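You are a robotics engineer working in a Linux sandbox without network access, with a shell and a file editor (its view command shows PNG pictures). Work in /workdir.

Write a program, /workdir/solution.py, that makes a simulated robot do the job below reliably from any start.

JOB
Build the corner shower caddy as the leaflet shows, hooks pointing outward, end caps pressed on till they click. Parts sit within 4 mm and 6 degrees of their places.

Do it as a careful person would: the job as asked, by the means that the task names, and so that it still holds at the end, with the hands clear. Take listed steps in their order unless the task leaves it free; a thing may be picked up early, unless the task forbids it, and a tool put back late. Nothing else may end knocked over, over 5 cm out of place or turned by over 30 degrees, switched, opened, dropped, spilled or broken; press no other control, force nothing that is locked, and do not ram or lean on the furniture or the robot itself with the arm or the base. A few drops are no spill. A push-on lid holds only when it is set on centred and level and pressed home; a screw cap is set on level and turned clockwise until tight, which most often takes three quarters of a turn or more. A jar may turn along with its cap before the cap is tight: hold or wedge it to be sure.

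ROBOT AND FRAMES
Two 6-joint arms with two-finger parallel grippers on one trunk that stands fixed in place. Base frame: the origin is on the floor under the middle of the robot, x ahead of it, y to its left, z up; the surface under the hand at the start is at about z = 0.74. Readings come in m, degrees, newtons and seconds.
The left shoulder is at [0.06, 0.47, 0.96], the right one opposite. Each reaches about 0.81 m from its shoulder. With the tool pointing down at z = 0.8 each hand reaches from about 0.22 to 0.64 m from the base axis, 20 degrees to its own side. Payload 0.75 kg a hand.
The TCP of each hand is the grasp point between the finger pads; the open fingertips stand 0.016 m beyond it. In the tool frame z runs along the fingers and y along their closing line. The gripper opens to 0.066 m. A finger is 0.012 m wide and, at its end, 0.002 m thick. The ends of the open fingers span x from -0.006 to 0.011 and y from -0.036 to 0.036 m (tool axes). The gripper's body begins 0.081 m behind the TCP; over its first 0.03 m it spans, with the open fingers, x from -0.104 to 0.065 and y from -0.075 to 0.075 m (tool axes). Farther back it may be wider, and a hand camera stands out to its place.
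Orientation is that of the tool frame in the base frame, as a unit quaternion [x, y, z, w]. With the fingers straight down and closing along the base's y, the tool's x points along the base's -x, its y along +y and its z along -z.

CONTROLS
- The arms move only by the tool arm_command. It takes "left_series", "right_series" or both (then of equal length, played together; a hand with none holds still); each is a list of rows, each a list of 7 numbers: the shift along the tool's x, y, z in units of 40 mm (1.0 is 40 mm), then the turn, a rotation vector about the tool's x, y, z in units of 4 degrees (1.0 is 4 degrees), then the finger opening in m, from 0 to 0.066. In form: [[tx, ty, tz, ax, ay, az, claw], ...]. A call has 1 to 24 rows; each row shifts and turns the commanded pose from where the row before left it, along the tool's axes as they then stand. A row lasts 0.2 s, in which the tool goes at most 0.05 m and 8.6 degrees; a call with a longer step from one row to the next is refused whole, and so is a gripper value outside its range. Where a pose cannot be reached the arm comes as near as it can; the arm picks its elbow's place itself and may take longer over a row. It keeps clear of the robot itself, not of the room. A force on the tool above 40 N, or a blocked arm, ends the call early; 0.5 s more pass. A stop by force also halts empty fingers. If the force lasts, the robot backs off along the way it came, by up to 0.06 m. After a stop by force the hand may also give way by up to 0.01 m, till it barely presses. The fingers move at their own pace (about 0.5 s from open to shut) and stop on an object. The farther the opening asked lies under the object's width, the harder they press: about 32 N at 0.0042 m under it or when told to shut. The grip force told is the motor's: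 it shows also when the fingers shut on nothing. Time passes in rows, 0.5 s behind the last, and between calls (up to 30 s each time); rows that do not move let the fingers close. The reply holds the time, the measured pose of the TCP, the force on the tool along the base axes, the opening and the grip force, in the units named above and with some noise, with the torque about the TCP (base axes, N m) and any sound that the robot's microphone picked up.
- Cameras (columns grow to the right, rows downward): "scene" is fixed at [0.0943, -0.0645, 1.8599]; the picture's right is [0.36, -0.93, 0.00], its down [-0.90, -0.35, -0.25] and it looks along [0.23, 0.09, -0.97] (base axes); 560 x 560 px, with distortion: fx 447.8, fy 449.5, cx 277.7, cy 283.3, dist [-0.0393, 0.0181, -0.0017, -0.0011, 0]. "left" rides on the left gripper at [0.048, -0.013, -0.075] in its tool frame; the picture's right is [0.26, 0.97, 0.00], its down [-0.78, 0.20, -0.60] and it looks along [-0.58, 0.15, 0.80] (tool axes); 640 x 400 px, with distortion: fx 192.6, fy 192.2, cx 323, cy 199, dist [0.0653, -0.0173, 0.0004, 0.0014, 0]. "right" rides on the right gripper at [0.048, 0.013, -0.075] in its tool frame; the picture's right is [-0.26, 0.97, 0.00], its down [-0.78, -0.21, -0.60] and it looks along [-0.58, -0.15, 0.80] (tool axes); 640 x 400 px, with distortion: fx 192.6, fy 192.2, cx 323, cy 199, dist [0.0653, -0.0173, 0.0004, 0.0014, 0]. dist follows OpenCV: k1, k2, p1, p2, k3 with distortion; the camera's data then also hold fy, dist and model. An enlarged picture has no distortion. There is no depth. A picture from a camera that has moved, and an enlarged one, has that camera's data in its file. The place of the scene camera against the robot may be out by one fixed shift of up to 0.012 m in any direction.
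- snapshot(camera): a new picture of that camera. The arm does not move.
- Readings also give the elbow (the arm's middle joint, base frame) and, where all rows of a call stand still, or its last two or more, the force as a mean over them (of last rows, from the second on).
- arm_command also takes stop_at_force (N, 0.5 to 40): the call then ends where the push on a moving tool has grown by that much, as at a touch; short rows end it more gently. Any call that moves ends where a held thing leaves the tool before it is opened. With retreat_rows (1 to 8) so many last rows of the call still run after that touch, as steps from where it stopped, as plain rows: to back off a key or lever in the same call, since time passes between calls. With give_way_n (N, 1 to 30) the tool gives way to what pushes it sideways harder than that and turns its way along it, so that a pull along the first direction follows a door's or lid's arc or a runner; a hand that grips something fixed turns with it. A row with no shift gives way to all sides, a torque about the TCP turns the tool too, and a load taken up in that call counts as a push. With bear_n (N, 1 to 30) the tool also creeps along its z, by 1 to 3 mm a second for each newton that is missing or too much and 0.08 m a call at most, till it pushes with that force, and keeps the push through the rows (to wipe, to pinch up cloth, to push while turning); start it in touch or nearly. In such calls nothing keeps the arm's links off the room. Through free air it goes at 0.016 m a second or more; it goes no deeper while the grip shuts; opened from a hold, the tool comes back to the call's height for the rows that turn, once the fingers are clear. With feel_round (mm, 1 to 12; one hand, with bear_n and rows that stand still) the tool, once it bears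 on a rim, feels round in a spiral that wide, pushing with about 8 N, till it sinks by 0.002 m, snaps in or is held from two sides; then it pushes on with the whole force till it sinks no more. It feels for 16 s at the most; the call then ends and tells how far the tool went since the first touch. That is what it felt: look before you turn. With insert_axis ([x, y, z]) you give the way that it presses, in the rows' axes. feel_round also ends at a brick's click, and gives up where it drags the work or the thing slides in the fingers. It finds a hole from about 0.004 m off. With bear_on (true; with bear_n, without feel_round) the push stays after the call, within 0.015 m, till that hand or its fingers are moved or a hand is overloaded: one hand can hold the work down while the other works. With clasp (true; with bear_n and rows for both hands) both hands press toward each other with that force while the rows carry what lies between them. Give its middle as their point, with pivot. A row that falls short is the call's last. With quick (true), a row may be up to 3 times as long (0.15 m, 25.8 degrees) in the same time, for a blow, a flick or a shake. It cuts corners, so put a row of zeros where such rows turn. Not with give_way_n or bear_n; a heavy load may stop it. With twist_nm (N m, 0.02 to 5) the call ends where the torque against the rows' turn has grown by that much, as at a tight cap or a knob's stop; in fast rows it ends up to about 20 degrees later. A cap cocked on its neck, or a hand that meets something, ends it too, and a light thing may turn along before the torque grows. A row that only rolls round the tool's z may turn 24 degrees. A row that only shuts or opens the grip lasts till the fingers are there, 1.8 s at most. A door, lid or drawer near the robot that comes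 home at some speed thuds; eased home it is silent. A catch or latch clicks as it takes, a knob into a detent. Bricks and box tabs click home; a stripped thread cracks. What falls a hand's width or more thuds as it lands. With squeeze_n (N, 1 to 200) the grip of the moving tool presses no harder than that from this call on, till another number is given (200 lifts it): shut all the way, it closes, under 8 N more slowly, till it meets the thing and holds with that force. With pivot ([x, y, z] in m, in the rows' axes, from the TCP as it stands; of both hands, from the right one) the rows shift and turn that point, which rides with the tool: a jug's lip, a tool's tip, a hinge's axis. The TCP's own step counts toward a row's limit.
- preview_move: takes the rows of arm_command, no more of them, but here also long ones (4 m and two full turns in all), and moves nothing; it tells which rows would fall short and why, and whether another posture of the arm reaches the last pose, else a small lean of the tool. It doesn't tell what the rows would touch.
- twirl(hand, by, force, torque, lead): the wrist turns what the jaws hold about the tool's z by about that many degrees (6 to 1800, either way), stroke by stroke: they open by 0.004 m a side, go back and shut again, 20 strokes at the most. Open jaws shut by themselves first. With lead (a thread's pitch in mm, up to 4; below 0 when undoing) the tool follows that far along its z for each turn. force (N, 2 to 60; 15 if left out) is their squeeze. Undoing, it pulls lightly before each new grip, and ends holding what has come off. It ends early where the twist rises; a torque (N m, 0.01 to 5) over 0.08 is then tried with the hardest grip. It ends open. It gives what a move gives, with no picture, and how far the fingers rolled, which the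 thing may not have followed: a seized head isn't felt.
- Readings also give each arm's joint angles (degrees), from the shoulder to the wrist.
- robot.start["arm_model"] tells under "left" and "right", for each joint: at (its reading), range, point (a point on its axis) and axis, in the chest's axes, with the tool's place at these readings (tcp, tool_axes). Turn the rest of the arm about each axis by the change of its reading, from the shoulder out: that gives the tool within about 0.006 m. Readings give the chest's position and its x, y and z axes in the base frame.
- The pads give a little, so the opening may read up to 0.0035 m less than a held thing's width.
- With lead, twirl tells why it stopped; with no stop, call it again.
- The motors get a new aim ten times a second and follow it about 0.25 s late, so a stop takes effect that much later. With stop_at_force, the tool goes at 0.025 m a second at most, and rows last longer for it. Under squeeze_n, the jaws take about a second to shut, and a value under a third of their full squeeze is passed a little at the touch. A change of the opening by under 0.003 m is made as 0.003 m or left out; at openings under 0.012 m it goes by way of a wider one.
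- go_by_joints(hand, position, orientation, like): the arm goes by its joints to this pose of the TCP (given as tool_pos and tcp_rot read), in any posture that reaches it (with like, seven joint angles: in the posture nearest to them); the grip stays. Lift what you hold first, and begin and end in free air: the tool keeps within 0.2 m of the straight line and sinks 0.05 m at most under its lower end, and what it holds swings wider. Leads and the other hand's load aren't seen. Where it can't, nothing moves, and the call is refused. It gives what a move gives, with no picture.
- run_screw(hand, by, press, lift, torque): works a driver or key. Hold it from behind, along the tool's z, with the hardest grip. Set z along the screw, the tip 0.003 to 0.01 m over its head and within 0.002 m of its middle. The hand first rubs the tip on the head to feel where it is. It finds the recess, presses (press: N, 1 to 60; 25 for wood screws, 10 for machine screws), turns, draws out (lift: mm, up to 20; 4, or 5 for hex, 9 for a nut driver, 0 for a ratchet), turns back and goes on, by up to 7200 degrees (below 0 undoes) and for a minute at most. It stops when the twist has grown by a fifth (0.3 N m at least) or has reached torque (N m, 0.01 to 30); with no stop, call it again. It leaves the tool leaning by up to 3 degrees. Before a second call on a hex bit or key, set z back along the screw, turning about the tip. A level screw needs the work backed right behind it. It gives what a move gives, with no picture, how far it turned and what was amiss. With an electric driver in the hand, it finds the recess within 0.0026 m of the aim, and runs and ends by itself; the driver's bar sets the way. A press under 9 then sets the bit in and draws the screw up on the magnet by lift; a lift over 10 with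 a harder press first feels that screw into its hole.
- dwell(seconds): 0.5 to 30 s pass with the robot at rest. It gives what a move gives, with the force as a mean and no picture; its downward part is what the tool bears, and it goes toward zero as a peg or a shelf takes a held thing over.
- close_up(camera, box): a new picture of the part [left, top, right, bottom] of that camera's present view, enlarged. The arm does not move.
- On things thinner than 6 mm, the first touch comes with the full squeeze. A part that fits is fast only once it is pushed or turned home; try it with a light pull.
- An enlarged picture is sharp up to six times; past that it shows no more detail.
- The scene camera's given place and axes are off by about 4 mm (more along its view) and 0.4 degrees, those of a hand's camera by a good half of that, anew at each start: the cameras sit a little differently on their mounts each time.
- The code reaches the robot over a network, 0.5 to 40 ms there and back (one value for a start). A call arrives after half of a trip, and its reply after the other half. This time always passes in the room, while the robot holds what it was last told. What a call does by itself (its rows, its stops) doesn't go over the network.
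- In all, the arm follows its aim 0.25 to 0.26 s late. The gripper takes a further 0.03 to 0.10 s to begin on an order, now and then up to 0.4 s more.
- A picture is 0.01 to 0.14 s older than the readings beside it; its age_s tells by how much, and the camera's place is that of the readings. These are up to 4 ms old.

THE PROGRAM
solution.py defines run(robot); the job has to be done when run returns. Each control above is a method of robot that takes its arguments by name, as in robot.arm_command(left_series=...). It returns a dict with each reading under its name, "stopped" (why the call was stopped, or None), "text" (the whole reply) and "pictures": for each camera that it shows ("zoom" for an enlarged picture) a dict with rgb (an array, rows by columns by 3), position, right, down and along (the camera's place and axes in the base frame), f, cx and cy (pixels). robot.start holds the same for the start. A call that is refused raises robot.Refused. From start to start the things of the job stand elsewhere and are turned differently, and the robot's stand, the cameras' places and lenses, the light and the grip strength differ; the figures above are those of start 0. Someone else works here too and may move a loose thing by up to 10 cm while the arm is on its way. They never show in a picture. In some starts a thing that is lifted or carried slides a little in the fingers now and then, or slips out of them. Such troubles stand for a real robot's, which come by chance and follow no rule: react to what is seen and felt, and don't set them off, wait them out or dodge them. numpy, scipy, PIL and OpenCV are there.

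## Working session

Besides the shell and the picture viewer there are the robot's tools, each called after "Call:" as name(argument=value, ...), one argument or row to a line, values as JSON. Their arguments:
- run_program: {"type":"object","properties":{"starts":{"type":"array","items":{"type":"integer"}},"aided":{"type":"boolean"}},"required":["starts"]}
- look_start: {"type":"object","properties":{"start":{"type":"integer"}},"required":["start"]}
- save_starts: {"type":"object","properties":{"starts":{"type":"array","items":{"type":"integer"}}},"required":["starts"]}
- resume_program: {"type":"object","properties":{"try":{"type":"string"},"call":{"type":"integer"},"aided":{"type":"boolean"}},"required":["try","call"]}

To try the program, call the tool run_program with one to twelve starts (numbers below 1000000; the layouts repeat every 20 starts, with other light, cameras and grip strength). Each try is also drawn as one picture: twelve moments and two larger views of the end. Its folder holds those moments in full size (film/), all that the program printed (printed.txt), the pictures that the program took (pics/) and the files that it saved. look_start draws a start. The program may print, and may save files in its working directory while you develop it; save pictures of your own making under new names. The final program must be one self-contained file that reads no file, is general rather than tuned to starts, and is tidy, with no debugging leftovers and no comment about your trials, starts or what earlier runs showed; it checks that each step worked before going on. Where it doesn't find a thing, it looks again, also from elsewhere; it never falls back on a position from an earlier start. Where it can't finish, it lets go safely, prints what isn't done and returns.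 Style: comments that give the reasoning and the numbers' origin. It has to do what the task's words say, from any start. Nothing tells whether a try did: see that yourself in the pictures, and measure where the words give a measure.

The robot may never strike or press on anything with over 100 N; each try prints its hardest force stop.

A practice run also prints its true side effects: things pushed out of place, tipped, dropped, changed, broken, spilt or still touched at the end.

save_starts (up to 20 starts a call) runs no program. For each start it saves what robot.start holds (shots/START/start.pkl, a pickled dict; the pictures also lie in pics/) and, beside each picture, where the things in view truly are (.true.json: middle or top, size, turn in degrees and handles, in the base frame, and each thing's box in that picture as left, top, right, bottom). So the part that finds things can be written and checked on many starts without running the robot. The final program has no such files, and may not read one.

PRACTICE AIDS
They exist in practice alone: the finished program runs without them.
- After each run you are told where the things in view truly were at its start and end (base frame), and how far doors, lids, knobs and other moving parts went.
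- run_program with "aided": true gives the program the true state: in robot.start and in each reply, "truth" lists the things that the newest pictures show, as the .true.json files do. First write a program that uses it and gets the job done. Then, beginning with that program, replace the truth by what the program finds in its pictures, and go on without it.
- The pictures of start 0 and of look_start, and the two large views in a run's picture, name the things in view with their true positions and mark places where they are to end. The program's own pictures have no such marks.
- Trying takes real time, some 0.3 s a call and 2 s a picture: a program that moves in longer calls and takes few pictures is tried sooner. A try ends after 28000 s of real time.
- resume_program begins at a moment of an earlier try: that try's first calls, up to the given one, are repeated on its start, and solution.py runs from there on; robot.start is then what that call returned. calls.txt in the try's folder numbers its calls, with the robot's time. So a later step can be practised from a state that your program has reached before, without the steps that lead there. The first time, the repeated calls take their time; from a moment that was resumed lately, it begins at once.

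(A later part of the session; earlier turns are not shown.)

```bash
cd /workdir && cat dev/s6_task.py
```

```text
# ---------------------------------------------------------------------------
# Handling: ways to hold each part, and picking it up and setting it down
# ---------------------------------------------------------------------------

# A held part may slide and swivel along the pads, but hardly across them.
IN_GRIP = np.array([2.5 * MM, 0.6 * MM, 2.5 * MM, 2 * DEG, 5 * DEG, 2 * DEG])


class Hold:
    """A way to hold a part: the tool's pose on it, how wide it is there, and how far to open on the way."""

    def __init__(self, pinch, width, opening, cost):
        self.tool, self.width, self.opening, self.cost = pinch @ inv(PINCH), width, opening, cost
        self.text = ((pinch[:3, 3] / MM).round(), round(180 - tilt_of(pinch)), width)  #D


def pinch_at(x, y, tips, heading, tilt):
    """The fingers close level, over (x, y) of a part, and their tips come down to the given height on it.
    A tilt gives reach and lets the camera see under the part."""
    return aimed(np.array([x, y, tips + 6 * np.cos(tilt * DEG) + 7 * abs(np.sin(tilt * DEG))]) * MM, heading, tilt)


def holds(thing):
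    """Tilts of 50 degrees and more serve to stand a thing up that has fallen on its side."""
    name, found = thing.name, []

    def add(x, y, tips, heading, width, opening, best_tilt, cost=0.0, tilts=range(-20, 61, 10)):
        found.extend(Hold(pinch_at(x, y, tips, heading, tilt), width, opening, cost + ((tilt - best_tilt) / 20) ** 2)
                     for tilt in tilts)

    if name in ("base", "hook shelf", "soap shelf"):
        # By a straight wall, 80 mm from the corner, where that passes nearest to the tray's centre
        # of mass. A base that stands far off can also be taken nearer to its front.
        for side in (1, -1):
            wall = shift(0, TRAY_CORNER) @ turn("z", 45 * side) @ shift(-side * TRAY_WALL / 2)
            for along in (80, 125) if name == "base" else (80,):
                x, y, _ = apply(wall, [0, -along * MM, 0]) / MM
                tips = TRAY_FLOOR + 2 + (BASE_FEET if name == "base" else 0)
                add(x, y, tips, 90 + 45 * side, TRAY_WALL, 18, 20, (along - 80) / 15)
    elif name.endswith("leg"):
        add(0, 0, thing.height - SPIGOT - 32, 0, 20, 36, 30, tilts=range(10, 71, 10))
    elif name == "end cap":
        add(0, 0, 14, 0, 22, 36, 25)
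    elif name == "hook":
        # By the upper part of its head, well clear of the post on which it stands.
        add(0, -5, 3.5, 90, 14, 28, 10, tilts=range(-30, 61, 10))
        for side in (1, -1):
            add(0, -5, 3.5, 90 - 90 * side, 22, 36, 10, tilts=range(0, 41, 10))
            add(-2 * side, -5, 1.5, 90 - 90 * side, 22, 36, 10, tilts=(45, 50, 60))
        # Once it has fallen, from any side: by its head, head and pin, end to end, its shank or its crook.
        for tilt in range(0, 360, 15) if thing.fallen else ():
            found.append(Hold(shift(0, -5, 6) @ aimed((0, 0, 0), 90, tilt) @ shift(z=-2), 14, 28, 7))
            for y, z, across, width, cost in ((-5, 6, 0, 22, 7), (0, -1.3, 90, 26.6, 9), (-13.5, -10.7, 90, 45.5, 8),
                                              (-13.5, -22, 0, 4.6, 12), (-22.4, -27, 0, 22.5, 11)):
                found.extend(Hold(shift(x, y, z) @ turn("x", across) @ turn("y", tilt), width, width + 12, cost)
                             for x in (-5, 5))
    elif name == "brush pot":
        add(0, 0, 45, 0, 51, WIDE_OPEN, 25)
    elif name == "drain grid":
        # By the ends of a fin. The farther off the middle, the more room is left beside the pot.
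        for fin in (4.7, 14.2, 23.6):
            add(-fin, 0, 15, 0, 46, 58, 25, fin / 10)
        add(-14.2, 0, 19, 0, 46, 58, 25, 6)  # high enough to lift it out of its pan again
    elif name == "soap":
        for back in (0, 8, 16):
            add(-back, 0, 3.5, 0, 40, 54, 25, back / 10)
    else:
        add(0, 0, 9, 0, 56, WIDE_OPEN, 20)
    return found


def pushes(thing):
    """Ways to press on a cap, its round top between the fingertips, or on a shelf beside its highest post."""
    if thing.name == "end cap":
        return [Hold(pinch_at(-9 * np.sin(tilt * DEG), 0, thing.height - 1 - tilt / 10, 0, tilt), 3, 8, (tilt / 10) ** 2)
                for tilt in range(0, 41, 5)]
    post = np.array(max(POSTS, key=lambda post: thing.T[2, :2] @ post))
    return [Hold(pinch_at(*(post - 30 * unit(post)), TRAY_FLOOR + 2, heading, tilt), 0, 0, (tilt / 20) ** 2)
            for heading in range(0, 360, 30) for tilt in range(0, 41, 10)]


def overlap(thing, T):
    """How far (mm) the fingertips of a tool at T reach down beside a thing."""
    return max(0.0, apply(thing.T, thing.cloud)[:, 2].max() - apply(T, finger_cloud(0))[:, 2].min()) / MM


class Place:
    """Where one of some like things belongs: on what fills another place, or else on the table.
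    The thing enters its seat by depth (mm), and is let go by drop (mm) above it."""

    def __init__(self, things, on, local, depth=0.0, drop=0.0):
        self.things, self.on, self.local, self.depth, self.drop = things, on, local, depth, drop
        self.thing, self.done = None, False

    @property
    def T(self):
        if not self.on:
            return self.local
        # What was dropped into its seat has play there. Half of that is made up for.
        support = self.on.thing.T
        play = (self.on.T - support)[:3, 3] * [1, 1, 0] * bool(self.on.drop)
        return pose(play / 2) @ support @ self.local

    def take(self, thing, done):
        self.thing, self.done = thing, done

    def holds_well(self, thing):
        """Well within the job's 4 mm and 6 degrees. A shelf that leans is cocked; a hook leans by 4 degrees of itself."""
        return np.all(deviation(thing, thing.T, self.T) < [2.5, 3, 2 if "shelf" in thing.name else 5.3, 5])


class Handler:
    def __init__(self, bench):
        self.bench = bench
        self.setbacks = 0  # mishaps since the job last got on

    @staticmethod
    def effort(arm, T, opening, obstacles):
        """How awkward it is to come down on T: tight, near a joint's limit, or bearing on the soft forearm roll."""
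        # A plan keeps a little in hand, since a thing never sits in the fingers quite as planned.
        spare = 3 if arm.held else 0
        ease = arm.ease(T) + spare
        if ease < 1 or arm.ease(lifted(T, 45)) + spare < -5 or abs(T[2, 1]) > 0.45:
            return np.inf
        q = arm.joints_for(T)
        gap = arm.clearance(q, opening) - 4
        for over in (lifted(T, up) for up in (0, 25, 55, 90)):
            gap = min(gap, room(obstacles, apply(over, finger_cloud(opening))),
                      room(obstacles, apply(over, HAND_CLOUD)) - 3)
        return np.inf if gap + spare / 3 < 1.8 else 12 / gap + 15 / (ease + 3) + (q[3] / 90) ** 2 + (q[5] / 120) ** 2

    def best_turn(self, arm, thing, T, tool, opening, obstacles):
        return min(((self.effort(arm, T @ turned @ tool, opening, obstacles), turned) for turned in thing.likenesses),
                   key=lambda option: option[0])

    def choose(self, thing, start, goal, arms, options=None):
        """The best arm, hold and turn for taking a thing from one pose to another, if there is any.
        After mishaps, chance has a say, so that the same thing is not tried over and over."""
        obstacles, own = self.bench.obstacles(without=thing), cKDTree(thing.cloud)
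        least, best = np.inf, None
        for hold in sorted(options or holds(thing), key=lambda hold: hold.cost):
            if own.query(apply(hold.tool, HAND_CLOUD))[0].min() < 7 * MM:
                continue
            for arm in arms:
                cost, turned = self.best_turn(arm, thing, start, hold.tool, hold.opening, obstacles)
                cost += hold.cost + 2 * max(0, self.setbacks - 1) * self.bench.estimate.random.random()
                if cost < least:
                    cost += self.best_turn(arm, thing, goal, hold.tool, hold.width + 5, obstacles)[0]
                if cost < least:
                    least, best = cost, (arm, hold, turned)
        best and dev.note(' choose', thing.name, least, best and (best[0].side, best[1].text))  #D
        return best

    def stand_by(self, arm, point):
        """Keep out of the other hand's way, looking at its work from the side."""
        heading = arm.bearing(point) - 27 * np.sign(arm.shoulder[1])
        T = aimed(point + 0.02 * UP, heading, 48) @ shift(-10, 0, -300)
        if length(T[:3, 3] - arm.hand.T[:3, 3]) > 0.04:
            self.bench.travel(arm, T, opening=0)

    def approach(self, thing, arm, hold, turned):
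        """Look closely at a thing from just above it, and bring the open fingers to it. Returns their goal."""
        bench, was = self.bench, thing.T
        T = was @ turned @ hold.tool
        bench.travel(arm, lifted(T, overlap(thing, T) + 22), hold.opening)
        for doubt in (spread(1.5, 0.2, 0.2, 1.5), spread(5, 2, 3, 4)):
            thing.loosen(doubt)
            views = bench.inspect(thing, [arm])
            dev.look(bench, views, thing, 'pick')  #D
            if bench.agreement(views, [thing]) > (0.56 if thing in bench.trays else 0.62):
                break
        else:
            moved_with_holder = thing.parent in bench.holders and bench.agreement(views, bench.group(thing.parent)) < 0.4
            bench.lose(thing.parent if moved_with_holder else thing)
        if not thing.known or length(thing.T[:3, 3] - was[:3, 3]) > 0.02:
            raise Mishap(f"the {thing.name} is not where it was")
        T = thing.T @ turned @ hold.tool
        arm.settle(lifted(T, overlap(thing, T) + 6), PINCH[:3, 3], 1.2)
        for height in np.linspace(overlap(thing, T) + 6, 0, 2 + int(overlap(thing, T) / 16))[1:]:
            arm.slide(lifted(T, height))
            if arm.miss(T, PINCH[:3, 3])[2] > height + 4.5:
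                raise Mishap(f"the fingers met something on their way to the {thing.name}")
        return T

    def pick(self, thing, arm, hold, turned):
        T = self.approach(thing, arm, hold, turned)
        dev.note('  at grasp', arm.miss(T, PINCH[:3, 3]))  #D
        thing.seats = [(thing.parent, thing.T)]
        arm.set_fingers(0)
        dev.note('  width', arm.width, hold.width, arm.miss(T, PINCH[:3, 3]), arm.reply[arm.side + '_gripper_force'])  #D
        if not max(1.0, hold.width - 5) < arm.width < hold.width + 0.8:
            arm.set_fingers(hold.opening)
            raise Mishap(f"the fingers missed the {thing.name}")
        # The pads centre the thing and turn it square to them; along them it stays as it was.
        slip = to_vector(inv(arm.hand.T @ PINCH) @ T @ PINCH) * [1, 0, 1, 0, 1, 0]
        arm.grip.put(arm.hand, arm.hand.T @ PINCH @ from_vector(slip), IN_GRIP)
        thing.put(arm.grip, arm.grip.T @ inv(turned @ hold.tool @ PINCH), np.zeros(6))
        arm.held = thing

    def let_go(self, arm, on=None):
        """Open as wide as there is room, and draw the fingers up clear of the thing."""
        thing, arm.held = arm.held, None
        thing.put(on, thing.T, spread(2, 2, 2, 3))
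        arm.relax()
        obstacles = self.bench.obstacles(without=thing)
        spare = [more for more in (10, 13, 16) if room(obstacles, apply(arm.hand.T, finger_cloud(arm.width + more))) > 2]
        arm.set_fingers(arm.width + max(spare, default=7))
        arm.slide(lifted(arm.hand.T, overlap(thing, arm.hand.T) + 20))

    @staticmethod
    def lower(arm, T, point, start, end):
        """Lower a point of the tool between two heights over its place at T, till something bears it.
        The joints give, so a few millimetres of lag are a few newtons. Returns the height reached."""
        height = reached = start
        while height > end:
            entered = height < start - 5
            step = min(5.5 if entered else 3, height - end)
            arm.follow([arm.joints_for(lifted(T, height - share * step)) for share in (0.7, 1)])
            height -= step
            reached = arm.miss(T, point)[2]
            dev.note('    lower', height, arm.miss(T, point), arm.reply[arm.side + '_wrist_force'])  #D
            if reached - height > (4 if entered else 2.8):
                break
        return reached

    def coax(self, arm, T, place):
        """Let a hook down into its socket. The shelf tips under a third of a newton there, far less than
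        the arm can feel. So the wrist goes round in small circles, which find the hole and keep the pin
        from binding, and the shelf is watched. Returns whether the hook went in."""
        bench, hook, shelf = self.bench, arm.held, place.on.thing
        angles = np.linspace(0, 4 * np.pi, 13)
        circles = np.pad(np.c_[np.cos(angles), np.sin(angles)], ((0, 1), (3, 1)))
        height, sag = HOOK_PIN + 2, 1.5  # circling also frees the arm's own joints, and lets it sink
        for goal in (10, 5, 1, 0):
            for radius in (0.25, 0.5):  # degrees: 1 and 2 mm at the fingertips
                heights = np.interp(np.arange(len(circles)), [0, 9], [height, goal + sag])
                arm.follow([arm.joints_for(lifted(T, up)) for up in heights] + radius * circles)
                height = heights[-1]
                shelf.loosen(spread(0.3, 1.5, 2.5, 0.3))
                arm.grip.loosen(IN_GRIP / 3)
                views = bench.inspect(shelf, bench.arms, others=[hook])
                sag = np.clip(height - arm.miss(T, arm.load_point)[2], 0, 5)
                dev.look(bench, views, shelf, 'coax')  #D
                dev.note('    coax', goal, radius, arm.miss(T, arm.load_point), tilt_of(shelf.T), deviation(hook, hook.T, place.T))  #D
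                if np.all(deviation(hook, hook.T, place.T)[:2] < [2, 1.2]):
                    return True
                if tilt_of(shelf.T) < 1.3 and bench.agreement(views, [shelf]) > 0.6:
                    break
            else:
                return False
        return deviation(hook, hook.T, place.T)[1] < 3

    def insert(self, arm, T, place):
        if arm.held in self.bench.hooks and place.on:
            return self.coax(arm, T, place)
        # A cap stops 2 mm short, on its catch.
        return self.lower(arm, T, arm.load_point, place.depth + 3, place.drop or -2) < place.drop + 3.5

    def deliver(self, arm, place):
        """Carry the held thing over its place, line it up by eye and lower it into its seat."""
        bench, thing = self.bench, arm.held
        cost, turned = self.best_turn(arm, thing, lifted(place.T, place.drop), inv(thing.T) @ arm.hand.T,
                                      arm.width + 4, bench.obstacles())
        if cost == np.inf:
            raise Mishap(f"the {thing.name} lies awkwardly in the fingers")
        # A hook hangs down farther than its pin, and has to be lined up before it passes the socket.
        hanging = max(place.depth, (place.T[2, 3] - apply(place.T, thing.cloud)[:, 2].min()) / MM)
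        thing.seats[1:] = [(place.on and place.on.thing, place.T @ turned)]
        bench.travel(arm, arm.tool_for(lifted(place.T @ turned, hanging + 20)))
< truncated lines 272-345 >
        front = min(apply(thing.T, thing.cloud)[:, 0].min() for thing in bench.things)
        staying = [*bench.holders, bench.hook_shelf, bench.soap_shelf]
        obstacles = cKDTree(np.concatenate([apply(thing.T, thing.cloud) for thing in staying]))

        def cost(T):
            gaps = [obstacles.query(apply(between(base.T, T, k / 4), base.cloud[::8]), distance_upper_bound=0.04)[0].min()
                    for k in range(1, 5)]
            return T[0, 3] + 1.3 * abs(T[1, 3]) + 10 * (max(0, 0.032 - gaps[-1]) + max(0, 0.02 - min(gaps)))

        nearest = max(0.39, front + 0.09)
        self.site.local = min((pose((nearest + x, y, TABLE_Z)) @ turn("z", -90) for x in np.arange(0, 0.07, 0.01)
                               for y in np.arange(-0.06, 0.061, 0.01)), key=cost)
        dev.note('site', self.site.T[:3, 3] * 1000, cost(self.site.T))  #D

    def in_the_way(self):
        """The cells in which the middle of a small part would hinder the base, or be hard to get at later."""
        base = self.bench.base
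        there = apply(self.site.T, base.cloud)
        return footprint(there, 100) | footprint(np.r_[there, apply(base.T, base.cloud)], 60)

    def spots(self, thing, arm, rest):
        """Poses on the free table for a thing that rests this way, the handiest for this arm first."""
        table = cv2.morphologyEx(self.bench.table.astype(np.uint8), cv2.MORPH_CLOSE, np.ones((5, 5)))
        taken = cv2.erode(table, np.ones((7, 7)), borderValue=0) == 0  # 12 mm from the edge
        for other in self.bench.standing():
            if other is not thing:
                taken |= footprint(apply(other.T, other.cloud), 8 + other.height / 4)
        found, forbidden = [], self.in_the_way()
        for yaw in range(0, 360 if tilt_of(rest) > 1 else thing.period or 1, 30):
            # The fingers need 20 mm on each long side.
            shape = stencil(apply(turn("z", yaw) @ rest, np.r_[thing.cloud + [0, 0.02, 0], thing.cloud - [0, 0.02, 0]]))
            free = (cv2.dilate(taken.astype(np.uint8), shape) == 0) & ~forbidden
            for point in PLAN[::2, ::2][free[::2, ::2]]:
                # At half reach and askew to the arm, a thing can be taken with the hand at any tilt.
                cost = (length(point - thing.T[:3, 3]) + 2 * abs(length((point - arm.shoulder)[:2]) - 0.4)
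                        + abs(abs(wrap(yaw - arm.bearing(point), 180)) - 55) / 400)
                found.append((cost, point, yaw))
        chosen = []
        for _, point, yaw in sorted(found, key=lambda spot: spot[0]):
            if len(chosen) < 10 and all(length(point - p) > 0.04 or abs(yaw - y) > 50 for p, y in chosen):
                chosen.append((point, yaw))
        return [pose(point) @ turn("z", yaw) @ rest for point, yaw in chosen]

    def set_down(self, arm, T):
        thing = arm.held
        self.deliver(arm, Place([thing], None, T, 1))
        self.let_go(arm)
        thing.put(None, T, spread(3, 0.2, 0.1, 4))

    def put_aside(self, thing, goal):
        """Move a thing to a free spot from which it can later be taken to its goal.
        If it has toppled and no single move will do, turn it over on any other side."""
        bench, rests = self.bench, thing.rests()
        dev.note('ASIDE', thing.name)  #D
        arms = [arm for arm in bench.arms if self.choose(thing, thing.T, thing.T, [arm])]
        aims = [(rest, goal) for rest in rests]
        aims += [(rest, None) for rest in bench.estimate.random.permutation(rests) if rest[2, :3] @ thing.T[2, :3] < 0.9]
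        for rest, then in aims if tilt_of(thing.T) > 30 else aims[:1]:
            for arm in sorted(arms, key=lambda arm: length(arm.shoulder - thing.T[:3, 3])):
                for T in self.spots(thing, arm, rest):
                    plan = self.choose(thing, thing.T, T, [arm])
                    if plan and (then is None or self.choose(thing, T, then, bench.arms)):
                        dev.note('  spot', T[:3, 3], yaw_of(T), T[2, :3], then is None)  #D
                        bench.retire(bench.other(arm))
                        self.pick(thing, *plan)
                        return self.set_down(arm, T)
        if thing.fallen:
            bench.lose(thing)  # it may not lie as it seemed to
        raise Mishap(f"there is no way to take the {thing.name} where it has to go")

    def unload(self, arm):
        """Set down what the hand holds, wherever and however that can be done."""
        thing, obstacles = arm.held, self.bench.obstacles()
        self.bench.retire(self.bench.other(arm))
        for rest in thing.rests():
            for T in self.spots(thing, arm, rest):
                if self.best_turn(arm, thing, T, inv(thing.T) @ arm.hand.T, arm.width + 4, obstacles)[0] < np.inf:
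                    return self.set_down(arm, T)
        raise Mishap(f"there is no room to set the {thing.name} down")

    def draw_base(self):
        """The arms cannot work on the base where it stands. It is too heavy to lift by its rim, so the
        small parts are cleared away and it is slid along the table, as far as one hold allows."""
        bench, base = self.bench, self.bench.base
        for thing in (bench.pot, bench.soap, bench.grid, bench.soap_pan, bench.drip_pan):
            if (self.in_the_way() & footprint(thing.T[None, :3, 3], 0)).any():
                return self.put_aside(thing, None)
        dev.note('BASE')  #D
        for share in (1, 0.7, 0.4):
            goal = between(base.T, self.site.T, share)
            plan = self.choose(base, base.T, goal, bench.arms)
            if plan:
                break
        else:
            raise Mishap("there is no way to hold the base")
        arm = plan[0]
        self.stand_by(bench.other(arm), self.site.T[:3, 3])
        self.pick(base, *plan)
        T = arm.tool_for(goal)
        T[2, 3] = arm.hand.T[2, 3]
        arm.slide(T, 10)
        for _ in range(2):
            arm.follow(np.linspace(arm.wish, arm.wish + 0.8 * (arm.joints_for(T) - arm.q), 4)[1:])
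        self.let_go(arm)
        base.put(None, flat(base.T), spread(6, 0.2, 0.1, 4))
        self.check_base()
        dev.note('  CHECK base', deviation(base, base.T, self.site.T))  #D

    def check_base(self):
        """See where the base has got to, with all that stands on it. Returns the views."""
        bench, base = self.bench, self.bench.base
        caddy = bench.group(base)
        views = bench.inspect(base, bench.arms, np.concatenate([apply(thing.T, thing.cloud) for thing in caddy]), caddy)
        dev.look(bench, views, base, 'check')  #D
        if max(bench.agreement(views, caddy), bench.agreement(views, [base])) < 0.5:
            if len(caddy) == 1:
                bench.lose(base)
            raise Mishap("the base is not where it should be")
        if np.all(deviation(base, base.T, self.site.T) < [15, 3, 3, 6]):
            self.site.take(base, True)
        return views

    def fit(self, place):
        """Fetch a thing for this place, and set it in."""
        bench = self.bench
        dev.note('FIT', place.things[0].name)  #D
        arm = next((arm for arm in bench.arms if arm.held), None)
        if not arm:
            loose = [thing for thing in place.things if all(thing is not other.thing for other in self.places)]
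            thing = min(loose, key=lambda thing: (not thing.fallen, length(thing.T[:3, 3] - place.T[:3, 3])))
            if place.holds_well(thing):  # it has slipped out right into its place
                self.watch()
                place.take(thing, thing not in bench.caps)
                return self.check(place)
            plan = self.choose(thing, thing.T, lifted(place.T, place.drop), bench.arms)
            if not plan:
                self.setbacks += 1
                return self.put_aside(thing, lifted(place.T, place.drop))
            arm = plan[0]
            if self.from_the_middle()[0] is not arm:
                self.stand_by(bench.other(arm), place.T[:3, 3])
            self.pick(thing, *plan)
            arm.slide(lifted(arm.hand.T, 25), 6)
        thing, arm.snaps = arm.held, 0
        self.stand_by(bench.other(arm), place.T[:3, 3])
        self.deliver(arm, place)
        if thing in bench.caps:
            self.press(arm, range(6, 23, 4))  # at more than that, the pads slide down the cap
        place.take(thing, arm.snaps > 0 or thing not in bench.caps)
        self.let_go(arm, place.on.thing)
        if thing in bench.hooks:
            self.check(place.on)
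        self.check(place)

    def press_home(self, place):
        """Press from above on a cap that has not yet clicked, or on a shelf that has cocked on its posts."""
        bench, thing = self.bench, place.thing
        dev.note('PRESS HOME', thing.name)  #D
        plan = self.choose(thing, thing.T, thing.T, bench.arms, pushes(thing))
        if not plan:
            raise Mishap(f"there is no way to press on the {thing.name}")
        arm, hold, _ = plan
        self.stand_by(bench.other(arm), place.T[:3, 3])
        arm.snaps = 0
        self.approach(thing, *plan)
        if thing in bench.caps:
            self.press(arm, range(8, 41, 4))
        else:
            T = place.T @ hold.tool
            self.lower(arm, T, PINCH[:3, 3], arm.miss(T, PINCH[:3, 3])[2], -5)
        arm.relax()
        arm.slide(lifted(arm.hand.T, overlap(thing, arm.hand.T) + 20))
        self.check(place)
        place.done = arm.snaps > 0 or thing not in bench.caps
        if not place.done:
            raise Mishap("an end cap does not click")

    def check(self, place):
        """See that a thing sits right."""
        bench, thing = self.bench, place.thing
        seated = min((place.T @ turned for turned in thing.likenesses), key=lambda T: abs(yaw_of(inv(T) @ thing.T)))
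        bench.base.loosen(spread(1, 0, 0, 0.5))
        for doubt in (spread(1, 2, 1.5, 2), spread(4, 8, 6, 6)):
            thing.put(place.on.thing, seated, doubt)
            views = bench.inspect(thing, bench.arms, others=bench.group(bench.base))
            dev.look(bench, views, thing, 'check')  #D
            if bench.agreement(views, [thing]) > 0.58:
                break
        else:
            bench.lose(thing)
        off = deviation(thing, thing.T, place.T)
        dev.note('  CHECK', thing.name, off)  #D
        if not (thing.known and place.holds_well(thing)):
            # A shelf that has only cocked is first pressed home. All else is fitted afresh.
            if not (place.done and thing.known and thing in bench.trays and off[0] < 8):
                place.thing = None
            place.done = False
            raise Mishap(f"the {thing.name} does not sit right")

    def from_the_middle(self):
        """Both arms, the one nearer to the caddy first."""
        return sorted(self.bench.arms, key=lambda arm: length(arm.hand.T[:2, 3] - self.bench.base.T[:2, 3]))

    def watch(self):
        """Turn both hands' cameras on the caddy."""
        middle = np.mean([thing.T[:3, 3] for thing in self.bench.group(self.bench.base)], 0)
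        for arm in self.from_the_middle():
            self.stand_by(arm, middle + 0.03 * UP)

    def review(self):
        """Look the caddy over from both sides, and look closer at what seems to have left its place."""
        bench = self.bench
        dev.note('REVIEW')  #D
        self.watch()
        bench.base.loosen(spread(3, 0, 0, 1.5) * (1 + self.setbacks) ** 1.5)
        views = self.check_base()
        # The shelves come first, as they carry or hide most of the rest.
        for place in sorted(self.places, key=lambda place: place.thing not in bench.trays):
            if place.done and place.thing.rides_on(bench.base) and place.on.done:
                share, count = bench.support(views, [place.thing])
                dev.note('   review', place.thing.name, share, count)  #D
                if count[0] > 30 and share[0] < 0.5:
                    self.check(place)

    def recover(self):
        """After a mishap: back off, see what the hands still hold, and find what has gone astray."""
        bench = self.bench
        for arm in bench.arms:
            if arm.held and arm.width < EMPTY:
                bench.lose(arm.held)
                arm.held = None
            elif arm.held is bench.base:
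                self.let_go(arm)
                bench.lose(bench.base)
            if arm.hand.T[2, 3] < 1.05:
                arm.slide(lifted(arm.hand.T, 30))
            # A thing that is due gets a second go as it is held, before it is gripped afresh.
            if arm.held and not (self.site.thing and arm.held in self.due().things and self.setbacks % 3):
                self.unload(arm)
        bench.seek()
        if self.site.thing and not any(arm.held for arm in bench.arms):
            self.review()

    def due(self):
        return next((place for place in self.places if not place.done), None)

    def step(self):
        """Do the next thing that is to be done. Returns whether that was the last."""
        place = self.due()
        dev.snap(self.bench, 'step', self)  #D
        if self.site.local is None:
            self.bench.survey()
            self.choose_site()
        elif not self.site.thing:
            self.draw_base()
        elif not place:
            self.review()
        elif place.thing:
            self.press_home(place)
        else:
            self.fit(place)
        return not place

    def build(self):
        """Work on till the job is done, or till eight mishaps in a row have not let it get on."""
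        upset, most = False, 0
        while self.setbacks < 8:
            try:
                if upset:
                    self.recover()
                    upset = False
                if self.step():
                    return
            except Mishap as mishap:
                print("Mishap:", mishap)
                dev.note('MISHAP', mishap)  #D
                self.setbacks += 2 if upset and self.bench.missing() else 1
                upset = True
                dev.snap(self.bench, 'mishap', self)  #D
            done = sum(place.done for place in [self.site, *self.places])
            if done > most:
                most, self.setbacks = done, 0

    def leave(self):
        """Set down whatever is still held, take the hands clear, and say how things stand."""
        for arm in sorted(self.bench.arms, key=lambda arm: not arm.held):
            try:
                if arm.held is self.bench.base:
                    self.let_go(arm)
                elif arm.held and arm.width > EMPTY:
                    self.unload(arm)
                arm.held = None
                self.bench.retire(arm)
            except Mishap as mishap:
                print("Mishap:", mishap)
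        undone = [place.things[0].name for place in self.places if not place.done]
        print("Not done: " + ", ".join(undone) if undone else "The caddy is built.")


def run(robot):
    fitter = Fitter(Bench(robot))
    fitter.build()
    fitter.leave()
```

```bash
cd /workdir && sed -n 270,347p dev/s6_task.py; cat dev/resume.txt; cat dev/wrapper.py
```

```text
        thing.seats[1:] = [(place.on and place.on.thing, place.T @ turned)]
        bench.travel(arm, arm.tool_for(lifted(place.T @ turned, hanging + 20)))
        arm.grip.loosen(IN_GRIP)
        caddy, height, blind = bench.group(bench.base) if place.on else [], hanging + 3, 0
        for attempt in range(8):
            seat = apply(place.T, thing.cloud[thing.cloud[:, 2] < 0.01])
            views = bench.inspect(thing, bench.arms if caddy else [arm], seat, caddy)
            dev.look(bench, views, thing, 'hover')  #D
            if caddy and min(bench.agreement(views, [thing]), bench.agreement(views, caddy)) < 0.5:
                # Either the thing has slid in the fingers, or the caddy has been pushed.
                blind += 1
                if blind > 2:
                    break
                arm.grip.loosen(2.5 * blind * IN_GRIP)
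                bench.base.loosen(blind * spread(4, 0, 0, 2))
                continue
            over = lifted(place.T @ turned, height)
            off = deviation(thing, thing.T, over)
            dev.note('  hover', off, 'grip', to_vector(inv(PINCH) @ arm.grip.anchor @ arm.grip.offset) / spread(1, 1, 1, 1), 'width', arm.width)  #D
            if np.any(off > [0.9, 2, 1, 0.7]):
                arm.settle(arm.tool_for(over), arm.load_point, 0.8 if caddy else 3, fresh=not attempt)
            height = place.depth + 3
            if not caddy or np.all(off < [2, 3, 2, 1.5]):
                if self.insert(arm, arm.tool_for(place.T @ turned), place):
                    return
                arm.settle(arm.tool_for(over), arm.load_point, fresh=False)
            arm.grip.loosen(IN_GRIP / 2)
        raise Mishap(f"the {thing.name} does not go in")

    def press(self, arm, forces):
        """Push straight down, harder and harder, till a snap is heard. Each joint is aimed as far
        beyond its place as it will give under that force; what still strays sideways is taken back."""
        start, stray = arm.hand.T, np.zeros(3)
        give = arm.jacobian(arm.q)[:3].T @ (start[:3, :3].T @ -UP) / STIFFNESS / DEG
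        for force in forces:
            if arm.snaps or length(arm.miss(start, PINCH[:3, 3])) > 8:
                break
            try:
                arm.follow([arm.joints_for(shift(*-stray) @ start) + force * give] * 2)
            except Mishap:
                break  # the robot's own force limit; the fingers have to open before the hand rises
            stray[:2] += 0.7 * arm.miss(start, PINCH[:3, 3])[:2]
            dev.note('    press', force, arm.miss(start, PINCH[:3, 3]), arm.reply[arm.side + '_wrist_force'])  #D


# ---------------------------------------------------------------------------
# The job, in the order of the leaflet
# ---------------------------------------------------------------------------

class Fitter(Handler):
    def __init__(self, bench):
        super().__init__(bench)
        self.site = Place([bench.base], None, None)
        long_legs = [Place(bench.long_legs, self.site, shift(*post, PAD_TOP), PEG_TOP - PAD_TOP) for post in POSTS]
        hook_shelf = Place([bench.hook_shelf], self.site, shift(z=PAD_TOP + LONG_LEG), SPIGOT)
        short_legs = [Place(bench.short_legs, leg, shift(z=LONG_LEG + BUSH_TOP), SPIGOT - BUSH_TOP) for leg in long_legs]
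        soap_shelf = Place([bench.soap_shelf], self.site, lifted(hook_shelf.local, BUSH_TOP + SHORT_LEG), SPIGOT)
        soap_pan = Place([bench.soap_pan], soap_shelf, shift(0, SOAP_SEAT_Y, TRAY_FLOOR), 6)
        # The fingers do not fit between the grid and its pan, so they stop at the pan's rim.
        grid = Place([bench.grid], soap_pan, shift(z=GRID_SEAT), 16, drop=4)
        self.places = [
            Place([bench.drip_pan], self.site, shift(0, DRIP_SEAT_Y, BASE_FEET + TRAY_FLOOR), 6),
            *long_legs,
            hook_shelf,
            *(Place(bench.hooks, hook_shelf, socket, HOOK_PIN) for socket in SOCKETS),
            *short_legs,
            soap_shelf,
            *(Place(bench.caps, leg, shift(z=SHORT_LEG + BUSH_TOP), SPIGOT - BUSH_TOP) for leg in short_legs),
            soap_pan,
            Place([bench.pot], soap_shelf, shift(0, POT_SEAT_Y, TRAY_FLOOR), 6),
            grid,
            Place([bench.soap], grid, shift(z=GRID_HEIGHT), 1, drop=0.5)]  # pressed down, it would skid

    def choose_site(self):
        """Where to build: midway between the arms and as near as the table and the large things allow."""
        bench, base = self.bench, self.bench.base
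        front = min(apply(thing.T, thing.cloud)[:, 0].min() for thing in bench.things)
        staying = [*bench.holders, bench.hook_shelf, bench.soap_shelf]
/workdir/runs/021_start1/v/0323_step.pkl
import os,sys
os.environ['OMP_NUM_THREADS']=os.environ['OPENBLAS_NUM_THREADS']='1'
sys.path.insert(0,'/workdir/dev')
import harness
def run(robot):
    import cv2;cv2.setNumThreads(1)
    text=open('/workdir/dev/frozen.py').read();open('source.py','w').write(text)
    m=harness.load(text);m.dev.open('.');m.print=lambda *a:m.dev.note('PRINT',*a) if a[0]!='Mishap:' else 0;m.dev.truth=harness.truth_of(int(os.getcwd().split('start')[-1].split('_')[0]))
    try:
        if robot.start.get('t',1)>0:
            path=open('/workdir/dev/resume.txt').read().strip();n=int(os.path.basename(path)[:4]);R=harness.Recorder(robot,m.dev,n)
            R.start=harness.pickle.load(open('/workdir/shots/0/start.pkl','rb'))
            bench,fitter=m.dev.unsnap(path,R)
            if os.path.exists('/workdir/dev/hook.py'): exec(open('/workdir/dev/hook.py').read(),dict(m.__dict__,bench=bench,fitter=fitter,m=m))
            elif 'mishap' in path:
                try: fitter.recover()
                except m.Mishap as e: m.dev.note('MISHAP in first recover',e);fitter.recover()
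            fitter.build();fitter.leave()
        else:
            m.START=int(os.getcwd().split('start')[-1].split('_')[0])
            if os.path.exists('/workdir/dev/patch.py'): exec(open('/workdir/dev/patch.py').read(),m.__dict__)
            m.run(harness.Recorder(robot,m.dev))
    finally: m.dev.note('END; waited',m.dev.wait)
```

```bash
cd /workdir && sed -n 1,330p dev/s5_world.py
```

```text
# ---------------------------------------------------------------------------
# The table top: what lies where, as the cameras on the hands tell it
# ---------------------------------------------------------------------------

class Thing(Body):
    """A part of the kit or a holder. It looks the same after a turn by its period (0: any turn)."""

    def __init__(self, estimate, name, solids, period=360):
        super().__init__(estimate, solids)
        self.name, self.period = name, period
        self.cloud = surface(solids, 4)
        # What catches the eye: the whole thing, but of a steel leg only its dark spigot.
        self.colour = next(solid.colour for solid in solids if solid.colour is not STEEL)
        self.mark = surface([solid for solid in solids if solid.colour is self.colour], 4)
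        self.height = max(solid.vertices[:, 2].max() for solid in solids) / MM
        self.likenesses = [turn("z", angle) for angle in range(0, 360, period or 15)]
        self.known = self.fallen = False
        self.seats = []  # (parent, pose) where it was last taken from and was to go
        self.loosen(np.zeros(6))

    def loosen(self, sigma):
        """A thing's doubt is given along the room's axes, however it lies."""
        R = np.kron(np.eye(2), self.T[:3, :3])
        self.estimate.cov[self.slot, self.slot] += R.T @ np.diag(sigma ** 2 + 1e-12) @ R

    def rests(self):
        """The ways it can stand or lie, upright first: on a face of its hull from which any lean lifts its middle."""
        middle, found = self.cloud.mean(0), []
        hull = ConvexHull(np.concatenate([solid.vertices for solid in self.solids]) - middle)
        leans = np.array([(turn("z", angle) @ turn("x", 15))[:3, 2] for angle in range(0, 360, 30)])
        for *down, depth in sorted(hull.equations, key=lambda plane: (plane[2] > -0.999, -plane[3])):
            if any(apply(turned, down) @ rest[2, :3] < -0.8 for rest in found for turned in self.likenesses):
                continue
            R = Rotation.align_vectors([-UP], [down])[0].as_matrix()
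            steady = (hull.points @ R.T @ leans.T).min(0).max() < depth + 0.1 * MM
            twin = self.name == "soap" and down[2] > 0.5  # it is the same both ways up
            if steady and not twin and (depth > -0.04 or not found):
                found.append(pose(-depth * UP - R @ middle, R))
        return found


def deviation(thing, T, goal):
    """How far a thing at T is from a goal: sideways and up or down in mm, and its lean and turn in degrees."""
    error = inv(goal) @ T
    return np.abs([length(error[:2, 3]) / MM, error[2, 3] / MM, tilt_of(error),
                   wrap(yaw_of(error), thing.period) if thing.period else 0.0])


def aimed(point, heading, tilt):
    """The tool at a point, its fingers leaning from straight down towards the heading by the tilt.
    The camera is then behind and under the fingers."""
    return pose(point) @ turn("z", heading) @ turn("y", 180 - tilt)


def room(obstacles, points, most=25.0):
    """The gap (mm) between these points and the obstacles or the table."""
    gap = obstacles.query(points, distance_upper_bound=most * MM)[0].min()
    return min(gap / MM, (points[:, 2].min() - TABLE_Z) / MM, most)


def outline(view, bodies, colour=None):
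    """A mask of the pixels that the bodies cover, or only their parts that have about the given colour."""
    mask = np.zeros(view.valid.shape, np.uint8)
    for body in bodies:
        T = inv(view.T) @ body.T
        for solid in body.solids:
            corners = apply(T, solid.vertices)
            corners = view.pixels(corners[corners[:, 2] > 2 * MM])
            if len(corners) > 2 and (colour is None or length(tone(solid.colour) - tone(colour)) < 0.55):
                cv2.fillConvexPoly(mask, cv2.convexHull(np.round(corners).astype(np.int32)), 1)
    return mask > 0


def resemblance(contrast, colour):
    """0 to 1: how well tones, taken against that of the table, suit a colour."""
    weight = np.array([0.5, 1, 1])  # brightness changes with the light, hue much less
    wanted = (tone(0.9 * np.array(colour)) - tone(TABLE_COLOUR)) * weight
    return np.clip(1.2 - length(contrast * weight - wanted) ** 2 / (0.7 * wanted @ wanted), 0, 1)


CELL = 0.004
PLAN = np.stack(np.meshgrid(np.arange(0.15, 0.8, CELL), np.arange(-0.68, 0.68, CELL), [TABLE_Z],
                            indexing="ij"), -1)[:, :, 0]


def stencil(points):
    """The cells inside the outline round these points, in a patch that has the origin in its middle."""
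    cells = np.round(points[:, 1::-1] / CELL).astype(np.int32)
    reach = np.abs(cells).max() + 4
    return cv2.fillConvexPoly(np.zeros((2 * reach + 1,) * 2, np.uint8), cv2.convexHull(cells + reach), 1)


def footprint(points, margin):
    """The cells of the table's plan within a margin (mm) of the outline round these points."""
    outside = np.ones(PLAN.shape[:2], np.uint8)
    cells = np.round((points - PLAN[0, 0])[:, 1::-1] / CELL).astype(np.int32)
    cv2.fillConvexPoly(outside, cv2.convexHull(cells), 0)
    return cv2.distanceTransform(outside, cv2.DIST_L2, 5) * CELL <= margin * MM


class Bench:
    def __init__(self, robot):
        self.robot, self.estimate, self.things = robot, Estimate(), []
        self.left, self.right = self.arms = [Arm(robot, side, self.estimate) for side in ("left", "right")]
        self.hook_shelf = self.add("hook shelf", hook_shelf_solids())
        self.soap_shelf = self.add("soap shelf", soap_shelf_solids())
        self.base = self.add("base", base_solids())
        self.soap_pan = self.add("soap pan", pan_solids(85, 20, BLUE), 180)
        self.drip_pan = self.add("drip pan", pan_solids(110, 22, BLACK), 180)
        self.pot = self.add("brush pot", pot_solids(), 0)
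        self.soap = self.add("soap", soap_solids(), 180)
        self.grid = self.add("drain grid", grid_solids(), 180)
        self.board = self.add("board", board_solids())
        self.rack = self.add("rack", rack_solids(), 180)
        self.hooks = [self.add("hook", hook_solids()) for _ in range(2)]
        self.caps = [self.add("end cap", cap_solids(), 0) for _ in range(3)]
        self.long_legs = [self.add("long leg", leg_solids(LONG_LEG), 0) for _ in range(3)]
        self.short_legs = [self.add("short leg", leg_solids(SHORT_LEG), 0) for _ in range(3)]
        self.legs, self.holders = self.long_legs + self.short_legs, [self.board, self.rack]
        self.trays = [self.base, self.hook_shelf, self.soap_shelf]
        for thing, place in zip(self.hooks + self.caps, BOARD_HOOKS + BOARD_CAPS):
            thing.put(self.board, place, spread(1, 0.3, 0.5, 2))
        self.table, self.leads, self.tripod = np.zeros(PLAN.shape[:2], bool), [], Body(self.estimate)

    def add(self, *description):
        self.things.append(Thing(self.estimate, *description))
        return self.things[-1]

    def known(self):
        return [thing for thing in self.things if thing.known]

    def standing(self):
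        return [thing for thing in self.known() if not any(thing.rides_on(arm.hand) for arm in self.arms)]

    def other(self, arm):
        return self.left if arm is self.right else self.right

    def photo(self, arm):
        return View(self.robot.snapshot(camera=arm.side)["pictures"][arm.side], arm.camera)

    def close_up(self, arm, points, margin=12.0):
        """An enlarged picture that takes in these points and a margin (mm) round them."""
        lens = self.robot.start["pictures"][arm.side]
        size = np.array(lens["rgb"].shape[1::-1])
        points = apply(inv(arm.camera.T), points)
        depth = np.maximum(points[:, 2:], 0.03)
        pixels = np.clip(points[:, :2] / depth * lens["f"] + [lens["cx"], lens["cy"]], 0, size)
        rim = margin * MM * lens["f"] / np.median(depth)
        # Pictures are sharp up to six times.
        box = size * np.clip(np.max((np.ptp(pixels, 0) + 2 * rim) / size), 1 / 5, 0.8)
        corner = np.clip((pixels.min(0) + pixels.max(0) - box) / 2, 0, size - box)
        reply = self.robot.close_up(camera=arm.side, box=np.round(np.r_[corner, corner + box]).astype(int).tolist())
        return View(reply["pictures"]["zoom"], arm.camera)

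    def sights(self, views, wanted):
        return [(view, list(wanted), self.known() + [arm.fingers for arm in self.arms]
                 + [arm.hand for arm in self.arms if arm.camera is not view.camera]) for view in views]

    def support(self, views, things):
        """For each thing: the share of its expected edges that the views bear out, and their number."""
        found, count = sum(Lines(*sight, spacing=4.0).support() for sight in self.sights(views, things))
        return found / np.maximum(count, 1), count

    def agreement(self, views, *groups):
        """The share of a group's edges that is borne out; for several groups, the mean over those in view."""
        found, count = np.transpose([(share @ count, count.sum())
                                     for share, count in (self.support(views, group) for group in groups if group)])
        return np.average(found / (count + 4), weights=np.clip(count / 60, 0.01, 1))

    def match(self, views, wanted, *judged, reaches=(5, 2.5, 1.2), enough=0.78):
        """Fit the wanted things. While the judged ones agree badly, search for a better fit,
        by turns far and wide and close round the best so far."""
        sights, start = self.sights(views, wanted), self.estimate.save()
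        self.estimate.fit(sights, reaches)
        most, best = self.agreement(views, *judged), self.estimate.save()
        history = [most]  #D
        for boldness, farthest in ((1.2, np.inf), (2, 3), (2.2, np.inf), (2, 5), (2, 2)):
            if most > enough or (most < 0.3 and farthest < np.inf):
                continue
            self.estimate.restore(start)
            self.estimate.state = (start if farthest == np.inf else best)[0].copy()
            guess = self.estimate.search(sights, boldness, farthest)
            self.estimate.restore(start)
            self.estimate.fit(sights, reaches, guess)
            agreement = self.agreement(views, *judged)
            history.append(agreement)  #D
            if agreement > most:
                most, best = agreement, self.estimate.save()
        self.estimate.restore(best)
        # A poor fit may be a false one, so it leaves much of the doubt.
        self.estimate.cov += np.clip((0.85 - most) / 0.4, 0, 1) ** 2 * (start[1] - best[1])
        dev.note('   match', [getattr(t, 'name', 0) for t in judged[0]][:2], np.array(history))  #D
        return most

    def plan_view(self, view, image, height):
        """An image redrawn as seen from above, true to scale at a height over the table."""
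        points = apply(inv(view.T), PLAN + height * UP)
        pixels = np.where(points[..., 2:] > 0.05, np.clip(view.pixels(points), -9, 9999), -9)
        return cv2.remap(image.astype(np.float32), pixels.astype(np.float32), None, cv2.INTER_LINEAR)

    @staticmethod
    def well_seen(view, points):
        """Near enough, and seen steeply enough, to tell the small parts apart."""
        rays = view.T[:3, 3] - points
        return (length(rays) < 0.52) & (unit(rays)[..., 2] > 0.6)

    def contrast(self, view):
        """Each pixel's tone against that of the bare table, and which pixels nothing known covers."""
        free = view.valid & ~outline(view, self.sights([view], [])[0][2])
        tones = tone(view.slopes(0.8)[0])
        middle = (np.abs(PLAN[..., 0] - 0.48) < 0.16) & (np.abs(PLAN[..., 1]) < 0.55)
        middle &= self.plan_view(view, free, 0) > 0.99
        table = np.median(self.plan_view(view, tones, 0)[middle] if middle.any() else tones[free], 0)
        return tones - table, free

    def table_top(self):
        """The cells within the outline round all the bare table seen so far."""
        bare = cv2.morphologyEx(self.table.astype(np.uint8), cv2.MORPH_OPEN, np.ones((7, 7))) > 0
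        return footprint(PLAN[bare], 10) if bare.any() else bare

    def guesses(self, thing, view):
        """Patches on the table with the thing's colour and outline, and for each the poses that would suit it."""
        contrast, free = self.contrast(view)
        plan = self.plan_view(view, resemblance(contrast, thing.colour) * free, np.median(thing.cloud[:, 2]))
        near, found = self.well_seen(view, PLAN) & self.table_top(), []
        for T in (turn("z", yaw) for yaw in range(0, thing.period or 1, 12)):
            shape = stencil(apply(T, thing.cloud)).astype(np.float32)
            border = cv2.dilate(shape, np.ones((7, 7))) - shape
            response = cv2.filter2D(plan, -1, shape / shape.sum() - 0.7 * border / border.sum(),
                                    borderType=cv2.BORDER_CONSTANT)
            peaks = near & (response > 0.25) & (response == cv2.dilate(response, np.ones((15, 15))))
            found += [(value, pose(point) @ T) for value, point in zip(response[peaks], PLAN[peaks])]
        found.sort(key=lambda guess: -guess[0])
        patches = []
        for T in (T for value, T in found if value > 0.5 * found[0][0]):
            patch = next((patch for patch in patches if length(T[:3, 3] - patch[0][:3, 3]) < 0.05), None)
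            if patch is None:
                patches.append([T])
            elif len(patch) < 5 and all(deviation(thing, T, other)[2:].max() > 35 for other in patch):
                patch.append(T)
        dev.note('  guesses', thing.name, found and found[0][0], [(p[0][:2, 3], [round(yaw_of(T)) for T in p]) for p in patches[:3]])  #D
        return patches[:3]

    def group(self, thing):
        """A thing and all that stands on it."""
        return [other for other in self.things if other.rides_on(thing)]

    def lose(self, thing):
        """A thing is not where it should be. That is still the first place to look for it."""
        thing.put(None, thing.T, np.zeros(6))
        thing.fallen = thing not in (*self.holders, self.base)
        thing.seats = [(parent, T) for parent, T in thing.seats if parent and length((T - thing.T)[:2, 3]) < 0.05]
        self.leads.append((thing, np.r_[thing.T[:2, 3], max(TABLE_Z, thing.T[2, 3] - 0.04)]))
        self.mark_known(thing, False)

    def mark_known(self, thing, known=True):
        for member in self.group(thing):
            member.known = known

    def find(self, thing, arm, view):
        """Look for a thing anywhere in this wide view, and make sure of it in a close-up.
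        What looks right but is partly hidden is noted as a lead for a later look."""
        start, group = self.estimate.save(), self.group(thing)
        for patch in self.guesses(thing, view):
            fits = []
            for T in patch:
                thing.put(None, T, spread(80, 0.2, 0.1, 8))
                self.estimate.pin((view, group), 7)
                fits.append((self.match([view], group, group, reaches=(7, 4), enough=0.6), self.estimate.save()))
                self.estimate.restore(start)
            fits = [state for agreement, state in sorted(fits, key=lambda fit: -fit[0]) if agreement > 0.45]
            if fits and self.confirm(thing, arm, view, fits):
                return self.mark_known(thing)
            self.estimate.restore(start)

    def confirm(self, thing, arm, view, fits):
        self.estimate.restore(fits[0])
        group = self.group(thing)
        cloud = np.concatenate([apply(member.T, member.cloud[::3]) for member in group])
        pixels = view.pixels(apply(inv(view.T), cloud))
        columns, rows = pixels[view.inside(pixels)].astype(int).T
        if np.sum(~outline(view, [arm.fingers])[rows, columns]) < 0.95 * len(cloud):
            dev.note('   try lead', thing.name, thing.T[:2, 3])  #D
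            self.leads.append((thing, thing.T[:3, 3]))
            return False
        near, results = self.close_up(arm, cloud, 16), []
        for state in fits:
            self.estimate.restore(state)
            thing.loosen(spread(4, 0, 0, 3))
            results.append((self.match([near], self.known() + group, group), self.estimate.save()))
            if results[-1][0] > 0.75:
                break
        agreement, state = max(results, key=lambda result: result[0])
        self.estimate.restore(state)
        dev.note('   CONFIRM', thing.name, agreement, thing.T[:3, 3], round(tilt_of(thing.T)))  #D
        dev.show([near], self.known() + group, self, 'find')  #D
        return agreement > 0.66  # a true fit bears out about 0.85 of the edges, a look-alike up to 0.58

    def find_in_seat(self, thing, arm):
        """A thing that slips out over a seat mostly drops into it, upright or leaning."""
        start, (parent, T) = self.estimate.save(), thing.seats.pop()
        view = self.close_up(arm, apply(T, thing.cloud), 15 + thing.height / 4)
        for doubt in (spread(1, 1.5, 1.5, 2), spread(4, 6, 5, 6), spread(3, 6, 14, 10)):
            thing.put(parent, T, doubt)
            self.match([view], self.known() + [thing], [thing], self.standing())
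            dev.note('   SEAT', thing.name, self.agreement([view], [thing]), deviation(thing, thing.T, T))  #D
            dev.show([view], self.known() + [thing], self, 'seat')  #D
            if self.agreement([view], [thing]) > 0.7:
                return self.mark_known(thing)
            self.estimate.restore(start)

    def stray_patches(self, thing, view):
        """Points behind the patches of a thing's colour and size that nothing known accounts for."""
        everything = self.sights([view], [])[0][2]
        accounted = cv2.dilate(outline(view, everything, thing.colour).astype(np.uint8), np.ones((5, 5)))
        mask = resemblance(self.contrast(view)[0], thing.colour) > 0.9
        mask &= view.valid & (accounted == 0) & ~outline(view, [arm.fingers for arm in self.arms])
        mask = cv2.morphologyEx(mask.astype(np.uint8), cv2.MORPH_CLOSE, np.ones((5, 5)))
        _, _, stats, pixels = cv2.connectedComponentsWithStats(mask)
        rays = np.c_[(pixels - view.centre) / view.f, np.ones(len(pixels))] @ view.T[:3, :3].T
        depth = np.minimum(cast(view, everything, pixels)[0], (view.T[2, 3] - TABLE_Z) / np.maximum(-rays[:, 2], 0.1))
        points = view.T[:3, 3] + depth[:, None] * rays
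        size = np.sqrt(stats[:, cv2.CC_STAT_AREA]) * depth / view.f / np.ptp(thing.mark, 0).mean()
        points = points[(size > 0.35) & (size < 2.2) & (depth > 0.15) & self.well_seen(view, points)]
        away = length((points - thing.T[:3, 3])[:, :2])
        return points[np.argsort(away)][np.sort(away) < 0.4]

    def tumbles(self, thing, views, point):
```

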